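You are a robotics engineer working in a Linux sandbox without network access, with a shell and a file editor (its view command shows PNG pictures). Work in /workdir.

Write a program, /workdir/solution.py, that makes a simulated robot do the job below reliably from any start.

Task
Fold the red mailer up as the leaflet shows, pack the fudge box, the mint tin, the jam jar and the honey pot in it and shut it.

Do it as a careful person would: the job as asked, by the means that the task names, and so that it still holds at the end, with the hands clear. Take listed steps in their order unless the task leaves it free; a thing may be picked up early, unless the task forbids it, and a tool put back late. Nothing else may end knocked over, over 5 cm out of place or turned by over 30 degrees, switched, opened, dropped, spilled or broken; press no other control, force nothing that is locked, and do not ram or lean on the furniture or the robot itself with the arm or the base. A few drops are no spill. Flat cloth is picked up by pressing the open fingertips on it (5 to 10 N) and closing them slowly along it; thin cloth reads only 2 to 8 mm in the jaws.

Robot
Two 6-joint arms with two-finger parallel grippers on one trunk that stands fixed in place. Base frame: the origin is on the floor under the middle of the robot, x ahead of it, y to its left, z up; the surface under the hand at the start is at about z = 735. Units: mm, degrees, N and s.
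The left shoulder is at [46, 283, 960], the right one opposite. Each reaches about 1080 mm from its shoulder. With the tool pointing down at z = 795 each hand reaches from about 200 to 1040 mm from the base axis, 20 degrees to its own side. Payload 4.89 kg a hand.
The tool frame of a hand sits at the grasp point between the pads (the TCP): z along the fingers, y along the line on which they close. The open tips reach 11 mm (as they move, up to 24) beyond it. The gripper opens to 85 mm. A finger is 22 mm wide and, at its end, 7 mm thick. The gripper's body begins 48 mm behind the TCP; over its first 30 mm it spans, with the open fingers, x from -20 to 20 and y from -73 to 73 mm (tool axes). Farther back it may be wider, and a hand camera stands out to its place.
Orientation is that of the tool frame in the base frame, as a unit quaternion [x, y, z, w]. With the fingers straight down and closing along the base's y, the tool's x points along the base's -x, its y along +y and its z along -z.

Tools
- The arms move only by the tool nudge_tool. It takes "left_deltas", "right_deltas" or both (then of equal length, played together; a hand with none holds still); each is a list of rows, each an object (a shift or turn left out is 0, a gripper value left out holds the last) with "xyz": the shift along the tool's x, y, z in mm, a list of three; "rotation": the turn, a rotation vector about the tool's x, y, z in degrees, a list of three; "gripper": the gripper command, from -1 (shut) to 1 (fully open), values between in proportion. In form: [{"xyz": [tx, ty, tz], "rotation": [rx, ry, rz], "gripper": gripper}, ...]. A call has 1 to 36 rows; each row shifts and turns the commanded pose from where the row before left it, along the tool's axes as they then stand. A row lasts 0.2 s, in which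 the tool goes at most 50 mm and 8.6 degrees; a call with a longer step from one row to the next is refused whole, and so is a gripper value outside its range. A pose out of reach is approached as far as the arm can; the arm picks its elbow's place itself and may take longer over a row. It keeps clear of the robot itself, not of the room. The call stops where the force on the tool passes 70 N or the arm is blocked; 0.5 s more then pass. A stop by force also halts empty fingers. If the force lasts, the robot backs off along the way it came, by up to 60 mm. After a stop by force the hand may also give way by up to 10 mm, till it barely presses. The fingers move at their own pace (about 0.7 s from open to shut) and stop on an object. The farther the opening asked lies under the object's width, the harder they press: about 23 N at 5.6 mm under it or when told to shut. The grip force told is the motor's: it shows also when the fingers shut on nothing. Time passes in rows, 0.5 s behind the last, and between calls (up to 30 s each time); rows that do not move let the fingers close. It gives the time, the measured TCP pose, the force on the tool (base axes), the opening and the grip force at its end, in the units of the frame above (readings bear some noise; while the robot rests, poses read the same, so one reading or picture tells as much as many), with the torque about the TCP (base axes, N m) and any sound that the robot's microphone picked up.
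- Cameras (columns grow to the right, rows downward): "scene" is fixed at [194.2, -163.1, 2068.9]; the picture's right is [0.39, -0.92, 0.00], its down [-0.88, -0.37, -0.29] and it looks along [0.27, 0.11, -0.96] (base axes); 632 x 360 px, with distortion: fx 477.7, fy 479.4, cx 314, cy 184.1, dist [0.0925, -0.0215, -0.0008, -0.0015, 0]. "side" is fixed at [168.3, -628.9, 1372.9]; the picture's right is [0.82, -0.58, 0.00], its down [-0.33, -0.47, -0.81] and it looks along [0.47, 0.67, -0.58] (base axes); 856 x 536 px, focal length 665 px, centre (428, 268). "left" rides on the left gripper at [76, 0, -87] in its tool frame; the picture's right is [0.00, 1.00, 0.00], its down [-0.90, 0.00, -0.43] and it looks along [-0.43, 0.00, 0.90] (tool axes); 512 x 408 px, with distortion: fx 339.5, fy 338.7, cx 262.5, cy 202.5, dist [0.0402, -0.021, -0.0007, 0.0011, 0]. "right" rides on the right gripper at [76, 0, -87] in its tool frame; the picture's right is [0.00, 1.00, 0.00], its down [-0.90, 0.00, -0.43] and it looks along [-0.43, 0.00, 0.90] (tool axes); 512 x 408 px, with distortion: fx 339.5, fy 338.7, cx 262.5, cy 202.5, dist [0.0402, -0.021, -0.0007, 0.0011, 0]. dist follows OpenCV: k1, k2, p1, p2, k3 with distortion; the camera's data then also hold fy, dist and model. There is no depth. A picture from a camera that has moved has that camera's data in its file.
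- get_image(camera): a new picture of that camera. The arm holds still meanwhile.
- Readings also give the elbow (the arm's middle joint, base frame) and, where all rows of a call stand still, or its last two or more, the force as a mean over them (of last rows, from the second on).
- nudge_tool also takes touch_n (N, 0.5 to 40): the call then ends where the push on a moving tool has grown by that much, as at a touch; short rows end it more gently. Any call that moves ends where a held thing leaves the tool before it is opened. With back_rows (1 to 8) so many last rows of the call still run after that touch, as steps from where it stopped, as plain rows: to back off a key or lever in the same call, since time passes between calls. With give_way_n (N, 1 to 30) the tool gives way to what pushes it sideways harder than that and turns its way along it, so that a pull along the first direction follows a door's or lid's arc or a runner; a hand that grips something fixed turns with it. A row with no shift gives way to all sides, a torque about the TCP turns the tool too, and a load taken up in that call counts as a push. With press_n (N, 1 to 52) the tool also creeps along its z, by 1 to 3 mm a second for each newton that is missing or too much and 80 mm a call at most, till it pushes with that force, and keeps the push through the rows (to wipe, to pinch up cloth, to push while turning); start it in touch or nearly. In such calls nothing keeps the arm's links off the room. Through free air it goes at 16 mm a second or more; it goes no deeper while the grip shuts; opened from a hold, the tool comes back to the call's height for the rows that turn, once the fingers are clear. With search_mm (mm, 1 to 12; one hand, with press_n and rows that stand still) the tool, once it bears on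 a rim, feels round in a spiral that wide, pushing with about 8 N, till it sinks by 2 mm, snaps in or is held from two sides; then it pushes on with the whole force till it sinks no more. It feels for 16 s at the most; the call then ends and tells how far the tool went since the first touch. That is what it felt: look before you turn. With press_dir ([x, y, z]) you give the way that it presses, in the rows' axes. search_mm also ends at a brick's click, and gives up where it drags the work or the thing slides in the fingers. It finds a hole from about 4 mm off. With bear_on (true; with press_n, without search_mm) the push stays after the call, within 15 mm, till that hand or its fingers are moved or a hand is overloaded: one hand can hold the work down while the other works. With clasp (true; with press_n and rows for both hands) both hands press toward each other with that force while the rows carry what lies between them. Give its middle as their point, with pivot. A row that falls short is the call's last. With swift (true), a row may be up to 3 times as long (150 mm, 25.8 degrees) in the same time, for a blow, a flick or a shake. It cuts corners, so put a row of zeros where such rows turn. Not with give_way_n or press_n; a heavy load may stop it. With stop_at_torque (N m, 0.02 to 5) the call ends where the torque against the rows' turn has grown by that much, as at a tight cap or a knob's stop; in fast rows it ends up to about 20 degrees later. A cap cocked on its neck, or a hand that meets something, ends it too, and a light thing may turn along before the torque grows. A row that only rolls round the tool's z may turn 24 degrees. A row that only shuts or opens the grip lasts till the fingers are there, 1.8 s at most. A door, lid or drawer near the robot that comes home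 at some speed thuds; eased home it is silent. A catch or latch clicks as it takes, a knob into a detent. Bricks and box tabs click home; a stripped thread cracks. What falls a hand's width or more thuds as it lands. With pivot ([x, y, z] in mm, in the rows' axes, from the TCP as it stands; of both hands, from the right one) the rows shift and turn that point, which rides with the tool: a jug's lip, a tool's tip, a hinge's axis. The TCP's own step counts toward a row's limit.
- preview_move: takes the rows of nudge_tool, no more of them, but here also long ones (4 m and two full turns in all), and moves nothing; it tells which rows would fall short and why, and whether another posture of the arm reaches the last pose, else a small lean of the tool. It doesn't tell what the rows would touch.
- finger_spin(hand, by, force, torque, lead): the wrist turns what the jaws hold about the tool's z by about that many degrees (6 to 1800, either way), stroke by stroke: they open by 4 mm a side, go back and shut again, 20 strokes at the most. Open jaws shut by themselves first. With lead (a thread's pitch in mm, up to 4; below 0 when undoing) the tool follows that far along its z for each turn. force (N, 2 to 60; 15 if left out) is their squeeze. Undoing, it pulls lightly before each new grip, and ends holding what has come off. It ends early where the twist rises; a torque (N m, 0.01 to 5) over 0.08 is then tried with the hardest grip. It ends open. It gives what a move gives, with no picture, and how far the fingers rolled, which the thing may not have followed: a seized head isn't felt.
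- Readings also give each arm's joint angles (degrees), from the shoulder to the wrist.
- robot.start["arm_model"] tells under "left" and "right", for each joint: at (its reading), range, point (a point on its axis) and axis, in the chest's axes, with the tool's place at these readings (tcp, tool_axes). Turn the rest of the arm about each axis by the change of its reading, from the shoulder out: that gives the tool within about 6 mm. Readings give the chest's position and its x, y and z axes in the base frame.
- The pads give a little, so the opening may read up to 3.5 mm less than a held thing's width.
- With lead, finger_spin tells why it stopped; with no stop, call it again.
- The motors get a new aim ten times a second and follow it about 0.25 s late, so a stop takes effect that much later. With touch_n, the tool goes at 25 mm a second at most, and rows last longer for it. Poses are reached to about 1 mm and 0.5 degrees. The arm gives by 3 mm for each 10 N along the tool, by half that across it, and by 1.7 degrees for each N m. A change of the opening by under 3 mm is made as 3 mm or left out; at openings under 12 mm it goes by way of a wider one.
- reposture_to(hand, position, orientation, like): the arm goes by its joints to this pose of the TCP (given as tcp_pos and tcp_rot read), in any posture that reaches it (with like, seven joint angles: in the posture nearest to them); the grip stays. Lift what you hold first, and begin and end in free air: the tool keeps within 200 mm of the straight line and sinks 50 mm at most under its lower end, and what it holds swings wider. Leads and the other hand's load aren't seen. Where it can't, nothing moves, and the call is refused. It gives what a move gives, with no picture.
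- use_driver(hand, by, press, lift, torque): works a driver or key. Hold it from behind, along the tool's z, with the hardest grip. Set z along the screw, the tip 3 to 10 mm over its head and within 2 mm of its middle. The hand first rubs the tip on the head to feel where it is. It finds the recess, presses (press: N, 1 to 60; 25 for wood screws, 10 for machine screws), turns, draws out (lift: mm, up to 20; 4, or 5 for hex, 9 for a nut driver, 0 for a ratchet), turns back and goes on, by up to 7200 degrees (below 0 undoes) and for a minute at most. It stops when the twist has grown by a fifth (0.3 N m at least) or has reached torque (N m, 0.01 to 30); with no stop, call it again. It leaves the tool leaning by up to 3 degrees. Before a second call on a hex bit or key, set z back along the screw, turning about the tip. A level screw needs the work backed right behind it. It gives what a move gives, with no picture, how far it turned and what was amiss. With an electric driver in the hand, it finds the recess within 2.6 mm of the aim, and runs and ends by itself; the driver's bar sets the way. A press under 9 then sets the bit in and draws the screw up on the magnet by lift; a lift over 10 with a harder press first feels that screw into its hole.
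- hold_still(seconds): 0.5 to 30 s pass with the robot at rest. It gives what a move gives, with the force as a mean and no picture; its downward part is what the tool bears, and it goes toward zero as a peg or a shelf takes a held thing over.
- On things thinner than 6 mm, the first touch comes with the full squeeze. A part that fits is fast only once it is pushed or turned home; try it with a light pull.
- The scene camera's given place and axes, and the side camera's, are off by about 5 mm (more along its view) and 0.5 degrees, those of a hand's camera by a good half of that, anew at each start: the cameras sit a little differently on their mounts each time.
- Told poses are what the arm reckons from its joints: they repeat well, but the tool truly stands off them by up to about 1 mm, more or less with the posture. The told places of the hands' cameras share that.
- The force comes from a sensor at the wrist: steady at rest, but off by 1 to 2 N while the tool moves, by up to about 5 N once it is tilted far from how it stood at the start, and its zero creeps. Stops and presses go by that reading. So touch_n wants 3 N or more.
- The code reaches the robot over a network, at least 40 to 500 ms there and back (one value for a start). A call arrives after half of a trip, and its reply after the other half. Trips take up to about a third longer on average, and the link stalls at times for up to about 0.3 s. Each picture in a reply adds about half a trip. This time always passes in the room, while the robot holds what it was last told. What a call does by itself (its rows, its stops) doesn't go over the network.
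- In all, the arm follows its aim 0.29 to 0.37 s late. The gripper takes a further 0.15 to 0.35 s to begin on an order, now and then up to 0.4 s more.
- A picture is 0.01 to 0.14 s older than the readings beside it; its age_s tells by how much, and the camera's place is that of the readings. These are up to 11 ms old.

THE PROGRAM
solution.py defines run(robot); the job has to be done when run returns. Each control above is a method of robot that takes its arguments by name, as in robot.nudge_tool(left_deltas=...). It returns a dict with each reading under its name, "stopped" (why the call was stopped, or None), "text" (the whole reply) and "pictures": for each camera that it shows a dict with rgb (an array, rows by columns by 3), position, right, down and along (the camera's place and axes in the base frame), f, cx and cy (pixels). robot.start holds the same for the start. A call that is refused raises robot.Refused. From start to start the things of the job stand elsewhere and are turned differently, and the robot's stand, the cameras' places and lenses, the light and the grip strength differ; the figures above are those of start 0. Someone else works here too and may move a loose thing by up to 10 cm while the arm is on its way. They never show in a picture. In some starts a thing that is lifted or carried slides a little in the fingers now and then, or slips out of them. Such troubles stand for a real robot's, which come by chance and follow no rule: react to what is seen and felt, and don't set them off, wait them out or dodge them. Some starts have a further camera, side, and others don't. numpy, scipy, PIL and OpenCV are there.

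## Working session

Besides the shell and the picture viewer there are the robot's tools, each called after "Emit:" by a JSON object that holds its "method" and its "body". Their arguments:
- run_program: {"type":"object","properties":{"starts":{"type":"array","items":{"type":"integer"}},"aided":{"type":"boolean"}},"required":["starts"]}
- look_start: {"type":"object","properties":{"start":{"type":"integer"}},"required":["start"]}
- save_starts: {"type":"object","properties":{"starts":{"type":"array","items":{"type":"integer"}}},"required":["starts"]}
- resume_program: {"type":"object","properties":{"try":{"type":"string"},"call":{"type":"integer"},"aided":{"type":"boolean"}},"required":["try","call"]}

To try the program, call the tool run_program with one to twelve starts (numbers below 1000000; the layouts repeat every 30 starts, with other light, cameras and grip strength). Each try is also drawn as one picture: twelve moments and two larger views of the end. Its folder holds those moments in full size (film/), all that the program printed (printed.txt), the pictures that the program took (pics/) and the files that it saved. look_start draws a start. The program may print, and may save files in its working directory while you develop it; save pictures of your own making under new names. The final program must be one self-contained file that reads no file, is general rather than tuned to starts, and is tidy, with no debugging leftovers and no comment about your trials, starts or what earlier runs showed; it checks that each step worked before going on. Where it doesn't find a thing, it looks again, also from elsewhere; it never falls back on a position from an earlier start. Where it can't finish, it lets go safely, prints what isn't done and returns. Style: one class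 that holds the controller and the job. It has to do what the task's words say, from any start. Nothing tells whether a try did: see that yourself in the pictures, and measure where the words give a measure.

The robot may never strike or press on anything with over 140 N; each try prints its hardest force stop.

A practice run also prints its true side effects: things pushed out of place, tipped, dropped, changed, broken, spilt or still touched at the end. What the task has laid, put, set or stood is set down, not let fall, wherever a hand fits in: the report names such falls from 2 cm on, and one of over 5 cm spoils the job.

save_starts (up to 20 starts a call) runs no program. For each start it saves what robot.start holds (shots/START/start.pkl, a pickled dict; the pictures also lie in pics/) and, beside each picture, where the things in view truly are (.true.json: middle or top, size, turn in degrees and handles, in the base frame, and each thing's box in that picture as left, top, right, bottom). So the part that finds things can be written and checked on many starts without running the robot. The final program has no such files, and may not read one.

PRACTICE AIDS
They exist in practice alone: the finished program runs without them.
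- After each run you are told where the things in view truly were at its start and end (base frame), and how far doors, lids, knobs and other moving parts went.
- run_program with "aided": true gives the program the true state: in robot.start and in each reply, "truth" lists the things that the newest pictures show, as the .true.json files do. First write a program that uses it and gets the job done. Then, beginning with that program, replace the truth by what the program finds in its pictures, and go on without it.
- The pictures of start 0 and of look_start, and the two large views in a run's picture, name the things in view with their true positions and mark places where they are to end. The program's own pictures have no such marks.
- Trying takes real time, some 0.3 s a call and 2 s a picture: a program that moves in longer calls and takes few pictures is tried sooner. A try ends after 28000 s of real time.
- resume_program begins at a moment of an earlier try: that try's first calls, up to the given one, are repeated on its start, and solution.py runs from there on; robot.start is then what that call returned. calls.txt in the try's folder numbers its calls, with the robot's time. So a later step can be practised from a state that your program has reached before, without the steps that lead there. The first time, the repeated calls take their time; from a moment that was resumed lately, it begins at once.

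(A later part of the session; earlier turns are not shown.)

```bash
cd /workdir && cat src/d_slide.py src/e_fold.py
```

```text
    # ---------------------------------------------------------------- lining the blank up

    def work_place(self):
        """Where the blank is folded: square to the robot, its front wall reaching over the table's edge."""
        return np.array([self.edge + np.interp(self.edge, [400, 490], [105, 85]), np.interp(self.edge, [400, 490], [0, -60]), -90.0])

    def box_distance(self):
        """The base x at which the mailer is folded on, once its front wall stands."""
        return max(self.work_place()[0], min(self.edge + 225.0, 515.0))

    def blank_path(self):
        """Poses of the blank on its way to the work place; for a large turn it first goes to where there is room."""
        goal = self.work_place()
        turn = wrap(goal[2] - self.box[2])
        stops = [np.r_[self.to_base(BLANK_MIDDLE)[:2], self.box[2]],
                 np.r_[goal[:2] + (turn_z(goal[2]) @ BLANK_MIDDLE)[:2], self.box[2] + turn]]
        if abs(turn) > 25.0:
            room = [min(self.edge + 215.0, self.leaflet - 270.0), goal[1]]
            stops[1:1] = [np.r_[room, self.box[2]], np.r_[room, self.box[2] + turn]]
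        path = [stops[0]]
        for start, end in zip(stops, stops[1:]):
            path += list(np.linspace(start, end, 2 + int(max(abs(end[2] - start[2]) / 4.0, np.hypot(*(end - start)[:2]) / 18.0)))[1:])
        return [pose - turn_z(pose[2]) @ BLANK_MIDDLE for pose in path]

    def cage_stroke(self, path):
        """The two opposite corners by which the hands can take the blank farthest, and the part of the path they manage."""
        def merit(corners):
            left, right = (np.array([placed(corners[side], pose) for pose in path]) for side in (LEFT, RIGHT))
            slant = np.abs(np.degrees(np.arctan2(*(left - right).T)))
            fine = ((slant < 56) & (np.minimum(left, right)[:, 0] > self.edge + 20)
                    & (np.maximum(left, right)[:, 0] < self.leaflet - 55))
            count = int(np.cumprod(fine).sum())
            return count, -slant[:max(count, 1)].max()

        corners = max(({side: (flip * a[0], a[1]), -side: (flip * b[0], b[1])}
                       for a, b in CAGE_CORNERS for flip in (1, -1) for side in HAND), key=merit)
        return corners, path[:max(merit(corners)[0], 2)]

    def slide_blank(self):
        """One stroke: the flat blank is caged by two opposite corners, each between open fingertips, and slid along."""
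        corners, path = self.cage_stroke(self.blank_path())
        midway = (path[0][2] + path[-1][2]) / 2

        def cage(side, pose, gap, height, width=58.0):
            outward = np.sign(corners[side])
            diagonal = np.degrees(np.arctan2(*outward[::-1])) + midway
            yaw = 30.0 * side + wrap(2 * (diagonal - 30.0 * side)) / 2 + pose[2] - midway
            spot = placed(corners[side] + outward * (gap - 18.0 / np.sqrt(2)), pose)
            return self.waypoint(np.r_[spot, TABLE + height], (0, 0), yaw, width)

        fit = fit_mailer(self.look({side: [cage(side, path[0], 6, 120, 85)] for side in HAND}), self.box, self.angles)
        if fit.confirmed.sum() < 0.6 * fit.expected.sum() or np.hypot(*(fit.box - self.box)[:2]) > 5.0:
            return
        self.free_move({side: [cage(side, path[0], 6, height) for height in (40, 12)] for side in HAND})
        low = {side: -0.7 - self.sag(side)[2] for side in HAND}
        self.move({side: [cage(side, path[0], 6, 3)] + [cage(side, path[0], 6, low[side])] * 2
                   + [cage(side, pose, 1.0, low[side]) for pose in path + path[-1:]] for side in HAND}, step=25.0)
        self.free_move({side: [cage(side, path[-1], 5, height) for height in (3, 100)] for side in HAND})
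        self.box = np.r_[path[-1][:2], wrap(path[-1][2])]

    def room_at(self, spots):
        """How far spots on the table lie from all that the sliding blank and the folding hands will sweep."""
        path, goal = self.blank_path(), self.work_place()
        corners = [(flip * x, y) for pair in CAGE_CORNERS for x, y in pair for flip in (1, -1)]
        card, fingers = (cKDTree(np.concatenate([placed(points, pose) for pose in path])).query(spots)[0]
                         for points in (OUTLINE[:, :2], corners))
        y, x = np.abs(spots - goal[:2]).T
        return np.minimum.reduce([card - 20.0, fingers - 45.0, np.maximum(x - 345.0, y - 110.0 - self.box_distance() + goal[0]), x - 225.0])

    def clear_way(self):
        """Set the treats that are in the way aside, the outermost first."""
        for name in sorted(self.spots, key=lambda name: -abs(self.spots[name][1] - self.box[1])):
            if self.room_at(self.spots[name][None, :2])[0] > TREATS[name].width / 2 + 4.0:
                continue
            others = [spot[:2] for other, spot in self.spots.items() if other != name]
            spots = grid(np.arange(self.edge + 70.0, min(self.edge + 400.0, 820.0), 15.0), np.arange(-500.0, 501.0, 15.0), 0.0)
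            spots = spots.reshape(-1, 3)[:, :2]
            room = np.minimum(self.room_at(spots) - 55.0, cKDTree(others).query(spots)[0] - 115.0)
            self.shift_treat(name, spots[np.argmin(np.hypot(*(spots - self.spots[name][:2]).T) - 8.0 * np.minimum(room, 0.0))])

    def line_up_blank(self):
        for _ in range(12):
            self.clear_way()
            views = self.find_blank()
            self.note_treats(views, TREATS)
            off = self.work_place() - self.box
            if abs(off[0]) < 6.0 and abs(off[1]) < 15.0 and abs(wrap(off[2])) < 2.5:
                return
            self.slide_blank()
        raise Trouble("the blank could not be slid to the table's edge")

    # ---------------------------------------------------------------- folding

    def hold(self, side, x, y, lean=(30, 0), yaw=90.0, width=70.0, force=22.0, top=CARD):
        """Pin the mailer down with two spread fingertips, the hand leaning away from the work."""
        touch = top + 11.0 * sind(np.hypot(*lean))
        self.free_move({side: [self.at(side, (x, y, touch + height), lean, yaw, width) for height in (90, 12, 3)]})
        self.press({side: self.pause(side, 6)}, force, bear_on=True)

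    def hold_side_strip(self, side):
        self.hold(side, 195, -5, (30, 0), 90, 70, force=30)

    def hold_base(self, side):
        self.hold(side, 28, -5, (28, 0), 90, 24, force=32)

    def hold_wall(self, side):
        self.hold(side, 103, -8, (30, 0), 90, 60, force=32, top=59.0)

    def rest_pose(self, side):
        return self.at(side, (210, -10, 150), (10, 0), 45, 40)

    def let_go(self, side):
        """Lift a holding hand straight up and take it to its own side."""
        self.free_move({side: [self.shifted(side, (0, 0, height)) for height in (8, 20, 95)] + [self.rest_pose(side)]})

    def lift_off(self, side):
        self.free_move({side: [self.shifted(side, shift) for shift in ((0, 0, 8), (2, 0, 20), (45, 0, 90))]})

    def against(self, side, point, facing, out=0.0, up=0.0, lean=0.0):
        """The shut fingers with their flat back against a point that faces `facing` (degrees from x)."""
        outward = np.array([cosd(facing), sind(facing), 0.0])
        return self.at(side, np.r_[point, 0.0][:3] + out * outward + [0, 0, up], lean * outward[:2], abs(facing), 0,
                       -1 if facing < 0 else 1, FINGER)

    def pushing(self, side, crease, facing, angle, length, overlap, lean=0.0):
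        """The shut fingers behind a flap that stands at `angle`, reaching `overlap` past its edge."""
        slope = max(angle, 90.0 - lean)
        out = length * cosd(angle) - overlap * cosd(slope) + CARD / 2 * sind(angle)
        up = length * sind(angle) - overlap * sind(slope) + CARD / 2 * (1 - cosd(angle))
        return self.against(side, crease, facing, out, up, lean)

    def raise_edge(self, side, edge, facing, radius, angle, overhang=0.0):
        """Push the shut fingertips against a flat flap's outer edge and swing it up by friction.

        Where the edge overhangs the table, the fingertips reach that far below it.
        """
        outward = np.array([cosd(facing), sind(facing), 0.0])
        self.free_move({side: [self.against(side, edge, facing, *spot)
                               for spot in ((7 if overhang else -25, 85), (7, 30), (7, 12), (7, 3 - overhang))]})
        if not overhang:
            self.press({side: self.pause(side, 5)}, 3.5)
        self.move({side: [self.shifted(side, -4 * outward + [0, 0, 0.5])]})
        while self.force(side) @ outward < 10.5:
            if (self.tip(side)[:2] - edge) @ outward[:2] < FINGER - 10:
                raise Trouble("the fingers found no edge to push on")
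            self.press({side: self.pause(side, 6)}, 13.0, -outward)
        start = self.tip(side) - FINGER * outward
        angles = np.linspace(0, angle, 14)
        radii = radius - np.interp(angles, [0, 15, 45], [0, 0.5, 3.5])
        arc = [self.against(side, start, facing, part * cosd(turn) - radius, part * sind(turn))
               for turn, part in zip(angles, radii)]
        self.move({side: arc[1:] + arc[-1:] * (1 if overhang else 10)})
        if not overhang:
            self.free_move({side: arc[::-2][:3] + [self.against(side, start, facing, 0, 0.75 * radius),
                                                   self.against(side, start, facing, -15, radius + 10)]})

    def crease(self, side, path, depth):
        """Push a wall over along a path and bear down on it, so that it springs back to upright."""
        self.move({side: path + [path[-1] - np.eye(10)[2] * depth * part for part in (0.3, 0.6, 1, 1, 1)]})
        self.wait(6.0)
        self.move({side: path[:-4:-1]})

    def lift_lid(self):
        """Raise the tuck flap and carry the straight lid up by it, so that only the back wall's crease bends."""
        def carry(angle, width=0.0, up=0.0):
            lean = np.interp(angle, [60, 120], [0, 8])
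            radius = 182.5 + np.interp(angle, [0, 30], [0, 0.7])
            point = (55, HALF_DEPTH + radius * cosd(angle) - 24 * sind(lean), 1.5 + radius * sind(angle) + 24 * cosd(lean) + up)
            return np.r_[self.at(RIGHT, point, (6, -lean), 90)[:9], width]

        self.hold(LEFT, 32, 175, (35, 0), 90, 76, force=42)
        if self.angles["tuck"] < 30.0:
            self.raise_edge(RIGHT, (45, 301), 90, 57, 72)
        self.free_move({RIGHT: [self.at(RIGHT, (55, 264, height), (6, 0), 90, 70) for height in (70, 70, 70, 70, 14)]})
        self.move({RIGHT: [carry(0, 70)] * 2 + [carry(0, 30)] * 2 + [carry(0)] * 5}, step=10.0)
        self.lift_off(LEFT)
        self.hold_side_strip(LEFT)
        self.move({RIGHT: [carry(angle) for angle in [*range(3, 31, 4), *range(35, 121, 5)]]}, carrying=True)
        self.move({RIGHT: [carry(angle) for angle in range(112, 71, -8)]}, carrying=True)
        self.free_move({RIGHT: [carry(72, 50)] * 3 + [carry(72, 50, 55)]})

    def fold_back_wall(self):
        """Lift the lid, then push it over from behind till it lies on the base."""
        def push(angle, overlap=30.0):
            return self.pushing(RIGHT, (30, HALF_DEPTH), 90, angle, 239.5, overlap, np.interp(overlap, [30, 190], [20, 6]))

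        if self.angles["back"] < 45.0:
            self.lift_lid()
        else:
            self.hold_side_strip(LEFT)
        self.free_move({RIGHT: [self.at(RIGHT, point, (6, 0), 90) for point in ((55, 195, 255), (40, 240, 195), (30, 250, 130))]})
        path = [push(angle) for angle in range(48, 121, 6)] + [push(124, overlap) for overlap in range(30, 191, 20)]
        self.move({RIGHT: path})
        self.crease(RIGHT, [push(angle, 190) for angle in (131, 138, 145, 152)], 12.0)
        self.free_move({RIGHT: path[:4:-1]})
        self.free_move({RIGHT: [self.shifted(RIGHT, (0, 10, 50)), self.at(RIGHT, (220, 60, 270), (10, 0), 90)]})
        self.let_go(LEFT)

    def fold_front_wall(self):
        """Lift the wall by its overhanging edge, then push it over till it lies on the base."""
        def push(angle):
            return self.pushing(RIGHT, (24, -HALF_DEPTH), -90, angle, WALL, np.interp(angle, [60, 120], [18, 12]),
                                np.interp(angle, [30, 90], [0, 6]))

        self.free_move({side: [self.rest_pose(side)] for side in HAND})
        if self.angles["front"] < 20.0:
            self.hold(LEFT, 28, -10, (28, 0), 90, 62, force=42)
            self.free_move({RIGHT: [self.at(RIGHT, (150, -120, 110), (0, 0), 90)]})
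            self.raise_edge(RIGHT, (24, -125), -90, WALL, 62, overhang=18.0)
            self.free_move({RIGHT: [push(angle) for angle in (54, 42, 28)]})
            self.lift_off(LEFT)
        else:
            self.free_move({RIGHT: [push(20) + np.eye(10)[2] * height for height in (90, 0)]})
        self.hold_side_strip(LEFT)
        self.crease(RIGHT, [push(angle) for angle in range(35, 148, 8)], 20.0)
        self.free_move({RIGHT: [push(angle) for angle in range(140, 79, -12)]})
        self.free_move({RIGHT: [self.shifted(RIGHT, (0, -5, 50)), self.rest_pose(RIGHT)]})
        self.let_go(LEFT)

    def push_back(self):
        """Where the mailer lies too near the robot for the leaning hands, push it away by its front wall."""
        distance = self.box_distance() - self.box[0]
        if distance > 30.0:
            def behind(y, z):
                return self.at(RIGHT, (0, y - HALF_DEPTH - 14.0, z), (0, -8), 0, 85)

            self.free_move({RIGHT: [self.rest_pose(RIGHT), behind(-25, 100), behind(-25, 10)]})
            self.free_move({RIGHT: [behind(distance, 10)]}, step=10.0)
            self.free_move({RIGHT: [behind(distance - 20, 10), behind(distance - 25, 100)]})
            self.box[:2] = self.to_base([0.0, distance, 0.0])[:2]
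            self.free_move({RIGHT: [self.rest_pose(RIGHT)]})
            self.inspect({})

    def fold_ears(self, side):
        self.free_move({hand: [self.rest_pose(hand)] for hand in HAND})
        self.hold_base(-side)
        for end, ear in ((1, "back ear"), (-1, "front ear")):
            if self.angles[ear, side] < 70.0:
                self.fold_ear(side, end)
        if side == LEFT:
            self.straighten_front_wall(side)
        self.free_move({side: [self.shifted(side, (20, 0, 10)), self.rest_pose(side)]})
        self.let_go(-side)

    def fold_ear(self, side, end):
        """Sweep the shut fingertips round the crease of the front (end = -1) or back (end = 1) ear.

        The fingers sink as they go, so that their drag keeps the wall upright.
        """
        def behind(turn, gap=0.0, out=0.0, up=0.0):
            off = CARD / 2 + FINGER * abs(sind(turn)) + 11.0 * abs(cosd(turn)) + gap
            point = (95.0 + 42.0 * cosd(turn) + off * sind(turn) + out,
                     end * (HALF_DEPTH + 1.5 - 42.0 * sind(turn) + off * cosd(turn)),
                     np.interp(turn, [0, 80, 168], [24, 26, 10]) + up)
            lean = (np.interp(turn, [20, 120], [45, 15]), np.interp(turn, [0, 90], [0, -18])) if end > 0 else (15, 0)
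            return self.at(side, point, lean)

        self.free_move({side: [behind(-25, 12, 65, 80), behind(-25, 12, 50, 15), behind(-25, 12)]})
        self.move({side: [behind(turn) for turn in np.linspace(-20, 168, 20)]})
        self.wait(4.0)
        self.free_move({side: [behind(turn, up=-0.2 * (168 - turn)) for turn in (150, 130, 110, 85)] + [behind(85, up=75)]})

    def straighten_front_wall(self, side):
        path = [self.pushing(side, (55, -HALF_DEPTH), -90, angle, WALL, 14, 6) for angle in (68, 78, 86, 92, 94, 94, 94)]
        above = path[0] + np.eye(10)[2] * 50
        self.free_move({side: [above, path[0]]})
        self.free_move({side: path + path[3::-1] + [above]})

    def prop_back_wall(self, side):
        """Bring a hand round behind the lid and push it till the back wall is upright."""
        def push(angle):
            return self.pushing(side, (35, HALF_DEPTH), 90, angle, 239.5, 30, 20)

        self.free_move({side: [self.shifted(side, (0, 0, height)) for height in (8, 20, 95)]
                        + [self.at(side, (150, -10, 190), (20, 0), 90), self.at(side, (170, 40, 275), (10, 10), 90),
                           self.at(side, (110, 175, 250), (0, 20), 90), push(60)]})
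        self.move({side: [push(angle) for angle in (66, 72, 78, 84, 88, 92, 94, 94)]})

    def stand_side(self, side):
        """Bend the inner wall up, then stand the outer wall up by it, the jaws opening round the roll."""
        def lifting(outer, roll, lean=45.0, width=0.0, out=0.0, up=0.0):
            turns = np.array([outer, outer + 7.0, outer + roll, outer + roll - 90.0])
            lengths = np.array([63.1, 6.8, 29.0, CARD / 2])
            point = (HALF_LENGTH + lengths @ cosd(turns) + out, -8, CARD / 2 + lengths @ sind(turns) + up)
            return self.at(side, point, (lean, -6), 0, width, 1, FINGER)

        self.raise_edge(side, (229.5, 0), 0, 65, 70)
        self.free_move({side: [lifting(0, 30, out=50, up=55), lifting(0, 30, out=45), lifting(0, 30, out=20)]})
        self.move({side: [lifting(0, 30), lifting(0, 40), lifting(2, 50), lifting(6, 60)]
                   + [lifting(outer, 66) for outer in range(12, 31, 6)]
                   + [lifting(outer, 66, np.interp(outer, [30, 60], [45, 38]), np.interp(outer, [30, 50], [0, 42]))
                      for outer in range(32, 61, 2)] + [lifting(outer, 66, 38, 42) for outer in range(64, 85, 4)]}, step=8.0)

    def roll_side(self, side, prop):
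        """With one finger behind the outer wall, roll the inner wall down with the other."""
        def rolling(width, height, lean, x=101.5):
            return [self.at(side, (x, 15, height + 1.5), (lean, -15), 0, width, -1)] * 3

        for stage in ((36, 52, 30), (36, 47, 20)):
            self.move({side: rolling(*stage)}, step=4.0)
        if prop:
            self.prop_back_wall(-side)
        for stage in ((38, 42, 13), (38, 36, 9), (32, 30, 5), (25, 26, 2), (18, 24, 0), (15, 22, 0, 100.5)):
            self.move({side: rolling(*stage)}, step=4.0)

    def seat_tabs(self, side):
        """Bear on the top of the double wall with the palm and work the jaws till the tabs click into their slots."""
        self.move({side: [self.at(side, (93.0, 14, 28), (0, -38), 0, 15)]}, step=6.0, turn=4.0)
        self.move({side: [self.at(side, (94.3, 14, 16), (0, -38), 0, 14)] * 3}, step=4.0)
        for force in (26.0, 29.0, 32.0, 35.0, 39.0, 43.0):
            deeper = np.clip((force - self.force(side)[2]) / 2.4, 0.0, 9.0)
            for shift, width in ((-deeper, 14), (0, 0)):
                self.move({side: [self.shifted(side, (0, 0, shift), width)] * 5})
                if "click" in self.reading["text"]:
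                    return
        raise Trouble("the tabs did not click")

    def fold_side(self, side):
        """Roll a side strip into a double wall over its ears; for the first one, the other hand props the back wall."""
        first = self.angles["outer", -side] < 45.0
        self.free_move({hand: [self.rest_pose(hand)] for hand in HAND})
        (self.hold_base if first else self.hold_wall)(-side)
        self.stand_side(side)
        self.roll_side(side, first)
        self.seat_tabs(side)
        if first:
            self.free_move({-side: [self.shifted(-side, (0, 50, 0)), self.shifted(-side, (60, 90, 60)),
                                    self.at(-side, (220, 60, 270), (10, 0), 90)]})
        self.free_move({side: [self.at(side, (92, 14, 20), (0, -38), 0, 24)] * 4
                        + [self.at(side, (92, 0, 95), (0, -38), 0, 24), self.rest_pose(side)]})
        if not first:
            self.let_go(-side)
```

```bash
cd /workdir && cat src/f_pack.py src/g_shut.py src/h_job.py; echo ------; cat dev/harness.py; echo -----; cat dev/x7.py; cat lg.sh; cat dev/fake.py; cat dev/shots.py
```

```text
    # ---------------------------------------------------------------- packing

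    def holding(self, treat, spot, yaw, height, width):
        """The jaws round a treat whose foot is `height` above a spot on the table."""
        lean = turn_z(yaw)[:2, :2] @ [-treat.lean, 0.0]
        point = np.r_[spot[:2], TABLE + height + treat.grip + 7.0 * cosd(treat.lean)]
        return self.waypoint(point, lean, yaw, width, (0.0, 0.0, tip_reach(treat.width) - 7.0))

    def holds(self, side, treat):
        return abs(self.read(side, "grip_width") - treat.width + 1.5) < 5.5

    def grasp_yaw(self, name):
        """Along the fudge box; for a round treat, so that the open fingers keep clear of its neighbours."""
        spot = self.spots[name]
        if name == "fudge box":
            return wrap(2 * (spot[2] - 90.0)) / 2

        def room(yaw):
            fingers = placed([(0, 48), (0, -48)], np.r_[spot[:2], yaw])
            return min([70.0] + [np.hypot(*(finger - other[:2])) for finger in fingers
                                 for key, other in self.spots.items() if key != name])

        return max((0.0, 30.0, -30.0, 60.0, -60.0), key=room)

    def pick(self, name):
        """Take a treat off the table, after a last look from just above it; returns the hand and its yaw."""
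        treat = TREATS[name]
        for _ in range(5):
            self.seek(name)
            spot, yaw = self.spots[name], self.grasp_yaw(name)
            side = self.side_of(spot)
            view, = self.look({side: [self.holding(treat, spot, yaw, height, 85) for height in (110, 50)]})
            if not any(np.hypot(*(place - spot)[:2]) < 5.0 for place in find_treat(view, name)):
                continue
            self.move({side: [self.holding(treat, spot, yaw, 34, 85)]})
            if not self.move({side: [self.holding(treat, spot, yaw, 0, 85)]}, touch_n=8.0):
                self.move({side: [self.holding(treat, spot, yaw, 0, 0)] * 3})
                lost = self.move({side: [self.holding(treat, spot, yaw, height, 0) for height in (6, 15)]}, carrying=True)
                if not lost and self.holds(side, treat):
                    return side, yaw
            self.free_move({side: [self.holding(treat, spot, yaw, 2, 85)] * 4 + [self.holding(treat, spot, yaw, 60, 85)]})
        raise Trouble(f"the {name} could not be picked up")

    def carry(self, side, treat, stops):
        """Carry a treat through (spot, yaw, height) stops; tells whether it is still in the fingers."""
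        lost = self.move({side: [self.holding(treat, *stop, 0) for stop in stops]}, carrying=True)
        return not lost and self.holds(side, treat)

    def set_down(self, side, treat, spot, yaw, floor):
        self.move({side: [self.holding(treat, spot, yaw, floor - 1.5, 0)]}, step=5.0, carrying=True, touch_n=5.0)
        self.free_move({side: [self.shifted(side, (0, 0, 0), treat.width + 8)] * 2})
        self.free_move({side: [self.holding(treat, spot, yaw, height, treat.width + 8) for height in (20, 45, 75)]})

    def shift_treat(self, name, goal):
        """Move a treat to another spot on the table."""
        treat = TREATS[name]
        for _ in range(4):
            side, yaw = self.pick(name)
            start = self.spots[name]
            if self.carry(side, treat, [(start, yaw, 48), (goal, 0, 48), (goal, 0, 48), (goal, 0, 15)]):
                self.set_down(side, treat, goal, 0, 0.0)
                self.spots[name] = np.r_[goal, 90.0]
                self.free_move({side: self.over_to(side, self.overview(side))})
                return
            self.spots[name] = np.r_[self.read(side, "tcp_pos")[:2], 0.0]
        raise Trouble(f"the {name} could not be set aside")

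    def pack(self, name):
        """Carry a treat round the front of the open lid and set it down at its place in the box."""
        treat = TREATS[name]
        for _ in range(4):
            side, yaw = self.pick(name)
            along = self.box[2] + 90.0
            gate, inside, place = placed([(side * 230.0, -15.0), (treat.place[0], -15.0), treat.place], self.box)
            stops = [(self.spots[name], yaw, 48), (gate, along, 48), (placed((side * 190.0, -15.0), self.box), along, 88),
                     (inside, along, 88), (place, along, 70), (place, along, 70), (place, along, 45), (place, along, CARD + 20)]
            if self.carry(side, treat, stops):
                self.set_down(side, treat, place, along, CARD)
                del self.spots[name]
                self.free_move({side: [self.holding(treat, spot, along, 100, self.width[side]) for spot in (inside, gate)]})
                return
            raise Trouble("slipped")
        raise Trouble(f"the {name} could not be put in the box")

    # ---------------------------------------------------------------- shutting

    def fold_wing(self, side):
        """Sweep the shut fingertips round the wing's crease, low down, where they hardly bend the lid."""
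        def behind(turn, gap=0.0, out=0.0, up=0.0):
            off = CARD / 2 + FINGER * abs(sind(turn)) + 11.0 * abs(cosd(turn)) + gap
            radius = np.interp(turn, [0, 90], [42, 38])
            point = (87.0 + radius * cosd(turn) + off * sind(turn) + out,
                     HALF_DEPTH - radius * sind(turn) + off * cosd(turn), 118.0 + up)
            return self.at(side, point, (np.interp(turn, [20, 120], [45, 15]), np.interp(turn, [0, 90], [0, -18])))

        self.free_move({hand: [self.rest_pose(hand)] for hand in HAND})
        self.hold_wall(-side)
        self.free_move({side: [behind(-25, 12, 65, 40), behind(-25, 12, 50), behind(-25, 12)]})
        self.move({side: [behind(turn) for turn in np.linspace(-20, 170, 20)]})
        self.wait(4.0)
        self.free_move({side: [behind(turn) for turn in (150, 130, 110, 85)] + [behind(85, 10, 40, 30), self.rest_pose(side)]})
        self.let_go(-side)

    def crease_tuck(self, side):
        """Pinch the tuck flap from above and bend it over, the lid leaning back to make room."""
        def pinch(lid, tuck, width=0.0, out=0.0):
            turns, lengths = np.array([lid, lid + tuck]), np.array([119.5, 22.0 + out])
            point = (35, HALF_DEPTH - lengths @ sind(turns), 64.5 + lengths @ cosd(turns))
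            return np.r_[self.at(side, point, (0, -lid - tuck), 90)[:9], width]

        self.free_move({side: [self.at(side, (190, 30, 265), (0, 0), 90, 80), pinch(0, 3, 80, 50), pinch(0, 3, 80)]})
        self.move({side: [pinch(0, 3)] * 2})
        self.move({side: [pinch(-0.28 * tuck, tuck) for tuck in range(12, 101, 8)]}, carrying=True)
        self.wait(3.0)
        self.move({side: [pinch(-28 + 4.5 * k, 100 - 5 * k) for k in range(1, 9)]}, carrying=True)
        self.free_move({side: [pinch(2, 58, 40)] * 4 + [pinch(2, 58, 40, 50), pinch(-4, 30, 40, 80)]})

    def tuck_in(self, side):
        """Fold the tuck flap over, then straddle it and the lid and swing both down till the flap is in the box."""
        def straddle(lid, tuck, width=43.0, out=0.0):
            lean = np.interp(lid, [0, 20, 73], [-3, 0, 36])
            turns = np.array([lid, lid + tuck, lid + tuck - 90.0, lean])
            lengths = np.array([119.5, (43.0 * cosd(lid - lean) - 2.0) / sind(112), CARD / 2, out])
            point = (15, HALF_DEPTH - lengths @ sind(turns), 64.5 + lengths @ cosd(turns))
            return self.at(side, point, (12, -lean), 90, width, 1, FINGER if lid + tuck < 90 + lean else 0.0)

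        self.free_move({side: [straddle(0, 50, out=45), straddle(0, 50, out=15)]})
        self.move({side: [straddle(0, tuck) for tuck in (50, 60, 72, 84, 96, 104, 112, 112)]})
        self.move({side: [straddle(lid, np.interp(lid, [62, 73], [112, 104])) for lid in np.linspace(4, 73, 24)]})
        self.free_move({side: [straddle(73, 104, 50, 15), straddle(73, 104, 60, 60)]})

    def press_lid(self, side):
        self.free_move({side: [self.at(side, (10, -42, height), (8, 0), 0, 60) for height in (150, 110)]})
        self.move({side: [self.at(side, (10, -42, 63), (8, 0), 0, 60)]}, step=6.0)
        self.wait(6.0)
        self.let_go(side)

    def shut_lid(self):
        self.free_move({hand: [self.rest_pose(hand)] for hand in HAND})
        self.hold_wall(RIGHT)
        self.crease_tuck(LEFT)
        self.tuck_in(LEFT)
        self.press_lid(LEFT)
        self.let_go(RIGHT)

    # ---------------------------------------------------------------- the job

    def achieve(self, what, wanted, action, *arguments):
        """Do a folding step, look at the result, and repeat it until the folds stand within their `wanted` ranges."""
        for _ in range(1):
            action(*arguments)
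            self.inspect({name: np.mean(limits) for name, limits in wanted.items()})
            if all(low <= self.angles[name] <= high for name, (low, high) in wanted.items()):
                return
        log("!!! not achieved", what)

    def fold(self):
        upright = (68.0, 108.0)
        self.achieve("back wall", {"back": upright, "lid": (-20, 20), "tuck": (-30, 70)}, self.fold_back_wall)
        self.achieve("front wall", {"front": upright}, self.fold_front_wall)
        self.push_back()
        for side in (RIGHT, LEFT):
            self.achieve(f"{HAND[side]} ears", {("back ear", side): (60, 120), ("front ear", side): (60, 120)}, self.fold_ears, side)
        for side in (LEFT, RIGHT):
            self.achieve(f"{HAND[side]} wall", {(name, side): (65, 115) for name in ("outer", "top", "inner")}, self.fold_side, side)

    def shut(self):
        for side in (RIGHT, LEFT):
            self.achieve(f"{HAND[side]} wing", {("wing", side): (70, 115)}, self.fold_wing, side)
        self.achieve("lid", {"lid": (84, 96), "tuck": (70, 110)}, self.shut_lid)

    def work(self):
        self.find_things()
        self.line_up_blank()
        self.fold()
        for name in TREATS:
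            self.pack(name)
        self.inspect({})
        self.shut()
------

# ======================= dev harness =======================
import inspect, builtins, time, pickle, traceback, os
np.set_printoptions(suppress=True,precision=1,linewidth=220)
_log=open('mylog.txt','w')
_vlog=open('moves.txt','w')
def log(*a): builtins.print(*a,file=_log,flush=True); builtins.print(*a,file=_vlog,flush=True)
RANGE=[[-170.0,170.0],[-95.0,112.0],[0,0],[2.0,164.0],[-66.0,273.0],[-170.0,170.0],[-175.0,175.0]]
SHORT={'front wall':'FW','back wall':'BW','lid':'LID','tuck flap':'TUCK','left lid wing':'lW','right lid wing':'rW','left front ear':'lFE','right front ear':'rFE','left back ear':'lBE','right back ear':'rBE','left outer wall':'lO','right outer wall':'rO','left wall top':'lT','right wall top':'rT','left inner wall':'lI','right inner wall':'rI'}
def balls(pose,w):
    R=attitude(pose[3:5],pose[5]); k=w/2
    B=[(0,0,z,45) for z in (-90,-115,-140,-165,-190,-215)]+[(0,0,-242,50),(0,0,-265,45),(76,0,-87,28),(50,0,-110,22),(-48,0,-110,20)]
    B+=[(0,sg*y,z,r) for sg in (1,-1) for y,z,r in ((k+4,tip_reach(w)-10,11),(k+4,-10,11),(k+18,-30,16),(k*.25+44,-62,18),(25,-55,22))]
    B=np.array(B,float); return B[:,:3]@R.T+pose[:3],B[:,3]
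def clearance(a,wa,b,wb):
    (p,r),(q,s)=balls(a,wa),balls(b,wb)
    return (np.linalg.norm(p[:,None]-q[None],axis=2)-r[:,None]-s[None]).min()
FITS=[]; _fit=fit_mailer
def fit_mailer(*a,**k):
    FITS.append(_fit(*a,**k)); return FITS[-1]
class Counting:
    def __init__(s,r,j): s._r,s._j=r,j
    def __getattr__(s,n):
        v=getattr(s._r,n)
        if n in('nudge_tool','get_image','hold_still'): s._j.calls+=1
        return v
class Dev(MailerJob):
    verbose=True
    def __init__(s,robot):
        s.calls=0; super().__init__(Counting(robot,s)); s.things={}; s.n=0; s.shots=[]; s.seen={}; s.quiet=False
        for t in robot.start.get('truth',[]): s.things[t['name']]=t
    def move(s,paths,**k):
        ps={d:(s.interpolate(d,paths[d],k.get('step',45),k.get('turn',8.5)) if d in paths else [np.r_[s.aim[d],s.width[d]]]) for d in HAND}
        n=max(map(len,ps.values())); cl=[clearance(*(v for d in HAND for v in (ps[d][min(i,len(ps[d])-1)],ps[d][min(i,len(ps[d])-1)][6]))) for i in range(n)]
        if min(cl)<35: log(f'!! hand clearance {min(cl):.0f} at row {int(np.argmin(cl))}/{n}')
        r=super().move(paths,**k)
        for d in paths:
            q=s.read(d,'joint angles'); rg=np.array(s.robot.start['arm_model'][HAND[d]]['range'] if 'arm_model' in s.robot.start else RANGE)
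            m=np.minimum(q-rg[:,0],rg[:,1]-q); m[2]=99
            if m.min()<12 or abs(sind(q[5]))<0.3: log('!! joints',HAND[d],q)
        if r and not s.verbose: log('   stop:',inspect.stack()[1].function,inspect.stack()[2].function,r[:110]) if 'touch' not in r else 0
        if True:
            extra=' | '.join(l for l in s.reading['text'].split('\n') if l and not l.startswith(('left_','right_','t:','chest','left joints','right joints')))
            out=f"t{s.reading['t']:.1f}"
            for side in paths:
                ax=Rotation.from_quat(s.read(side,'tcp_rot')).as_matrix(); w=float(s.read(side,'grip_width')); p=s.read(side,'tcp_pos')
                tip=s.to_mailer(p+ax@[0,0,tip_reach(max(w,0))])*[side,1,1]
                err=turn_z(-s.box[2])@(p-s.aim[side][:3])*[side,1,1]
                out+=f" {HAND[side][0].upper()} tip{tip} e{err} F{s.force(side)} w{w:.1f}".replace('  ',' ').replace('[ ','[')
            builtins.print(f'c{s.calls}',[f.function for f in inspect.stack()[1:4] if f.function not in('free_move','press')][0],out,extra[:200],file=_vlog,flush=True)
            if s.verbose: log(out,extra[:200])
        return r
    def truth(s,label='',cams=('scene','side'),setbox=False):
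        seen={}
        for c in cams:
            try: r=s.robot.get_image(camera=c)
            except s.robot.Refused: continue
            for t in r.get('truth',[]): s.things[t['name']]=t; seen[t['name']]=t
        m=seen.get('red mailer',{})
        log('==',label,m.get('centre'),m.get('yaw'),'tilt',m.get('tilt'),' '.join(f"{SHORT[n[11:]]}={t['now']:.0f}" for n,t in sorted(seen.items()) if 'now' in t and abs(t['now'])>1.5))
        if setbox: s.setbox(seen)
        return seen
    def setbox(s,seen):
        ang={KEY[n[11:]]:t['now'] for n,t in seen.items() if 'now' in t}; fr=panel_frames(ang); A=[];B=[]
        for n,t in seen.items():
            if n=='red mailer': A.append((0,0)); B.append(t['centre'][:2])
            if 'now' not in t: continue
            k=KEY[n[11:]]; par=PANELS[k][0]; ok=True; q=par
            while q!='base': ok&=q in ang and abs(ang[q])<1; q=PANELS[q][0]
            if not ok or (isinstance(k,tuple) and k[0] not in('outer','top','inner')): continue
            A.append(PANELS[k][1]); B.append(t['pivot'][:2])
            if abs(ang[k])<1: A.append(np.add(PANELS[k][1],np.multiply(PANELS[k][2],MID[k if isinstance(k,str) else k[0]]))); B.append(t['centre'][:2])
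        if len(A)<3: return
        A=np.array(A,float);B=np.array(B,float); a=A-A.mean(0); b=B-B.mean(0)
        h=np.degrees(np.arctan2((a[:,0]*b[:,1]-a[:,1]*b[:,0]).sum(),(a*b).sum()))
        s.box=np.r_[B.mean(0)-turn_z(h)[:2,:2]@A.mean(0),h]
        if not s.quiet: log('   box',s.box,len(A))
    def look(s,paths):
        s.free_move({side: path + path[-1:] for side, path in paths.items()}); out=[]; s.seen={}
        for side in paths:
            r=s.robot.get_image(camera=HAND[side]); p=r['pictures'][HAND[side]]
            for t in r.get('truth',[]): s.things[t['name']]=t; s.seen[t['name']]=t
            out.append(remounted(make_view(p,HAND[side]),s.mounts)); s.n+=1
            s.shots.append(dict(n=s.n,t=s.reading['t'],who=[f.function for f in inspect.stack()[1:5]],camera=HAND[side],pic=p,box=s.box.copy(),angles=dict(s.angles),mounts=s.mounts,truth=r.get('truth',[])))
        return out
    def truebox(s):
        keep=s.box; q=s.quiet; s.quiet=True; s.setbox(s.seen); s.quiet=q; b=s.box; s.box=keep; return b
    def inspect(s,changed,*a,**k):
        t0=time.time(); r=super().inspect(changed,*a,**k); s.report('inspect:'+inspect.stack()[1].function+str([v for v in list(inspect.stack()[1].frame.f_locals.values()) if isinstance(v,str)][:1]),getattr(s,'lastfit',None)); return r
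    def report(s,label,fit=None):
        tr={KEY[n[11:]]:t['now'] for n,t in s.seen.items() if 'now' in t}; inv={v:SHORT[k] for k,v in KEY.items()}
        m=s.seen.get('red mailer'); e=''
        if m: e=f"err{s.box-np.r_[m['centre'][:2],m['yaw']]} tilt{m['tilt']}"
        log(f"== t{s.reading['t']:.0f} c{s.calls} {label} box{s.box} {e}",f'{FITS[-1].confirmed}/{FITS[-1].expected}',' '.join(f"{inv[k]}={s.angles[k]:.0f}"+(f"/{tr[k]:.0f}" if k in tr else '') for k in inv if abs(s.angles[k])>2 or abs(tr.get(k,0))>2))
    def find_blank(s):
        r=super().find_blank(); s.report('blank'); return r
    def pick(s,name,*a):
        r=super().pick(name,*a); log(f"   t{s.reading['t']:.0f} c{s.calls} picked",name,s.spots[name],'w',round(float(s.read(r[0],'grip_width')),1)); return r
    def carry(s,side,treat,stops):
        r=super().carry(side,treat,stops); log(f"   t{s.reading['t']:.0f} carried",r,np.array(stops[-1][0]),'w',round(float(s.read(side,'grip_width')),1)); return r
    def relocate(s): s.truth('locate',setbox=True)
MID={'front':31.3,'back':31.5,'lid':60,'tuck':28,'outer':31.8,'top':3.6,'inner':31.1}
KEY={'front wall':'front','back wall':'back','lid':'lid','tuck flap':'tuck'}
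for _d,_n in HAND.items(): KEY.update({f'{_n} {a}':(b,_d) for a,b in(('lid wing','wing'),('front ear',)*2,('back ear',)*2,('outer wall','outer'),('wall top','top'),('inner wall','inner'))})
def run(robot):
    t0=time.time(); j=Dev(robot); log('-----------',time.strftime('%H:%M:%S'))
    try: experiment(j)
    except Exception:
        log(''.join(l for l in traceback.format_exc().splitlines(True) if not l.startswith('    ')).replace('File "solution.py", ',''))
        try: j.truth('failed')
        except Exception: pass
    log('real',round(time.time()-t0),'robot',round(j.reading['t'])); pickle.dump(j.shots,open('shots.pkl','wb'))
-----
def experiment(j):
    j.verbose=False
    j.work()
#!/bin/bash
# lg.sh RUN [grep args]: show the logs of a run
for d in $(ls -dv runs/$1_start*); do echo "## ${d#runs/}"; grep -v '^-----' $d/mylog.txt | ${2:-cat}; done
"""Kinematic stand-in: python3 dev/fake.py expfile edge...  (reports joint margins, reach, clearances per call)"""
import pickle,sys,numpy as np,traceback,inspect
from scipy.spatial.transform import Rotation as Rot
START=pickle.load(open('/workdir/shots/23/start.pkl','rb'))
CH=np.array([0,0,960.])
def rod(a,t):
    K=np.array([[0,-a[2],a[1]],[a[2],0,-a[0]],[-a[1],a[0],0]]); return np.eye(3)+np.sin(t)*K+(1-np.cos(t))*K@K
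class Arm:
    def __init__(s,m):
        s.m={k:np.array(v,float) for k,v in m.items()}; s.q=s.m['at'].copy(); s.J=[0,1,3,4,5,6]
    def fk(s,q):
        R=np.eye(3); t=np.zeros(3); P=[];A=[]
        for i in s.J:
            p,a=s.m['point'][i],s.m['axis'][i]; P.append(R@p+t+CH); A.append(R@a)
            Q=rod(a/np.linalg.norm(a),np.radians(q[i]-s.m['at'][i])); t=R@(p-Q@p)+t; R=R@Q
        return R@s.m['tcp']+t+CH, R@s.m['tool_axes'].T, np.array(P),np.array(A)
    def ik(s,p,R):
        q=s.q.copy()
        for it in range(40):
            p0,R0,P,A=s.fk(q); e=np.r_[p-p0,200*Rot.from_matrix(R@R0.T).as_rotvec()]
            if np.abs(e).max()<0.05: break
            Jm=np.vstack([np.cross(A,p0-P).T,200*A.T]); d=np.degrees(Jm.T@np.linalg.solve(Jm@Jm.T+25*np.eye(6),e))
            q[s.J]+=d*min(1,15/np.abs(d).max()); q[3]=max(q[3],2)
        s.q=q; return np.abs(e).max()
    def balls(s,w):
        p,R,P,A=s.fk(s.q); B=[]
        def seg(a,b,r): B.extend([*(a+(b-a)*u),r] for u in np.linspace(0,1,int(np.linalg.norm(b-a)/30)+2))
        off=A[1]*np.dot(P[1]-P[0],A[1])
        seg(P[1],P[2]+off-A[1]*np.dot(P[2]-P[0],A[1]),58); seg(P[2],P[3],42); seg(P[3],P[4],45); seg(P[4],P[5],45); seg(P[5],p-R[:,2]*90,45)
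        k=w/2; tr=np.sqrt(57.5**2-(k-5.5)**2)-33
        for x,y,z,r in [(76,0,-87,25),(50,0,-110,22),(-48,0,-110,20)]+[(0,g*y,z,r) for g in(1,-1) for y,z,r in((k+4,tr-10,10),(k+4,-10,11),(k+18,-30,16),(k*.25+44,-62,18),(25,-55,22))]: B.append([*(p+R@[x,y,z]),r])
        return np.array(B)
class Fake:
    class Refused(Exception): pass
    def __init__(s):
        s.start=dict(START); s.arm={h:Arm(START['arm_model'][h]) for h in('left','right')}; s.r={k:v for k,v in START.items() if k!='pictures'}
        s.pose={h:[np.array(START[h+'_tcp_pos'],float),Rot.from_quat(START[h+'_tcp_rot']).as_matrix(),85.] for h in s.arm}; s.seen=set()
    def nudge_tool(s,**k):
        n=max(len(k.get(h+'_deltas',[])) for h in s.arm); bad={}
        def note(key,v):
            if key not in bad or v<bad[key]: bad[key]=v
        for i in range(n):
            for h,a in s.arm.items():
                if h+'_deltas' not in k: continue
                row=k[h+'_deltas'][i]; P=s.pose[h]
                assert np.linalg.norm(row['xyz'])<=50 and np.linalg.norm(row['rotation'])<=8.6,row
                P[0]=P[0]+P[1]@row['xyz']; P[1]=P[1]@Rot.from_rotvec(row['rotation'],degrees=True).as_matrix(); P[2]=(row['gripper']+1)*42.5
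                e=a.ik(P[0],P[1])
                if e>1: note(h+' SHORT',-e)
                m=np.minimum(a.q-a.m['range'][:,0],a.m['range'][:,1]-a.q)
                for j in a.J:
                    if m[j]<15: note(f'{h} j{j}',m[j])
                if abs(np.sin(np.radians(a.q[5])))<0.35: note(h+' sing',abs(np.sin(np.radians(a.q[5])))*57)
            B={h:a.balls(s.pose[h][2]) for h,a in s.arm.items()}
            c=(np.linalg.norm(B['left'][:,None,:3]-B['right'][None,:,:3],axis=2)-B['left'][:,None,3]-B['right'][None,:,3]).min()
            if c<30: note('arms',c)
            for h,b in B.items():
                if h+'_deltas' not in k: continue
                big=b[b[:,3]>20]; z=(big[:,2]-big[:,3]).min()-735
                if z<15: note(h+' table',z)
                hb=b[-32:]; x=(hb[:,0]-hb[:,3]).min()
                if x<170: note(h+' trunk x',x)
        s.r['t']+=n*.2+.8
        for h,P in s.pose.items():
            s.r.update({h+'_tcp_pos':P[0].copy(),h+'_tcp_rot':Rot.from_matrix(P[1]).as_quat(),h+'_grip_width':P[2],h+'_joint angles':s.arm[h].q.copy()})
        if bad:
            fr=[f'{f.function}:{f.lineno}' for f in inspect.stack()[1:] if f.function not in('move','free_move','press','run','<module>','experiment')]
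            print('  ',fr[:3],{a:round(float(b)) for a,b in bad.items()})
        return dict(s.r,stopped=None,text='',pictures={})
    def hold_still(s,seconds): s.r['t']+=seconds; return dict(s.r,stopped=None,text='')
if __name__=='__main__':
    g={}; exec(compile(open('/workdir/solution.py').read(),'solution.py','exec'),g); g['log']=lambda *a:None
    class J(g['MailerJob']):
        def truth(s,*a,**k): pass
        def relocate(s,*a,**k): pass
    for e in map(float,sys.argv[2:]):
        r=Fake(); j=J(r); j.edge=e; j.box=j.work_place(); j.leaflet=e+480; print('edge',e)
        j.move({d:[j.rest_pose(d)] for d in(1,-1)})
        exec(sys.argv[1],dict(g,j=j)); print('  robot time',round(r.r['t']))
"""shots.py run filter cols : montage of recorded looks whose caller list contains filter"""
import pickle,sys,cv2,numpy as np
S=pickle.load(open(f'runs/{sys.argv[1]}/shots.pkl','rb')); S=[s for s in S if sys.argv[2] in s['who']]
if len(sys.argv)>4: S=[S[int(i)] for i in sys.argv[4:]]
c=int(sys.argv[3]); ims=[]
for s in S:
    im=cv2.resize(s['pic']['rgb'][:,:,::-1].copy(),(384,306),interpolation=cv2.INTER_AREA); cv2.putText(im,f"t{s['t']:.0f} {s['camera']}",(5,18),0,0.55,(255,0,0),2); ims.append(im)
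while len(ims)%c: ims.append(np.zeros_like(ims[0]))
cv2.imwrite('v0.png',np.vstack([np.hstack(ims[i:i+c]) for i in range(0,len(ims),c)]))
```

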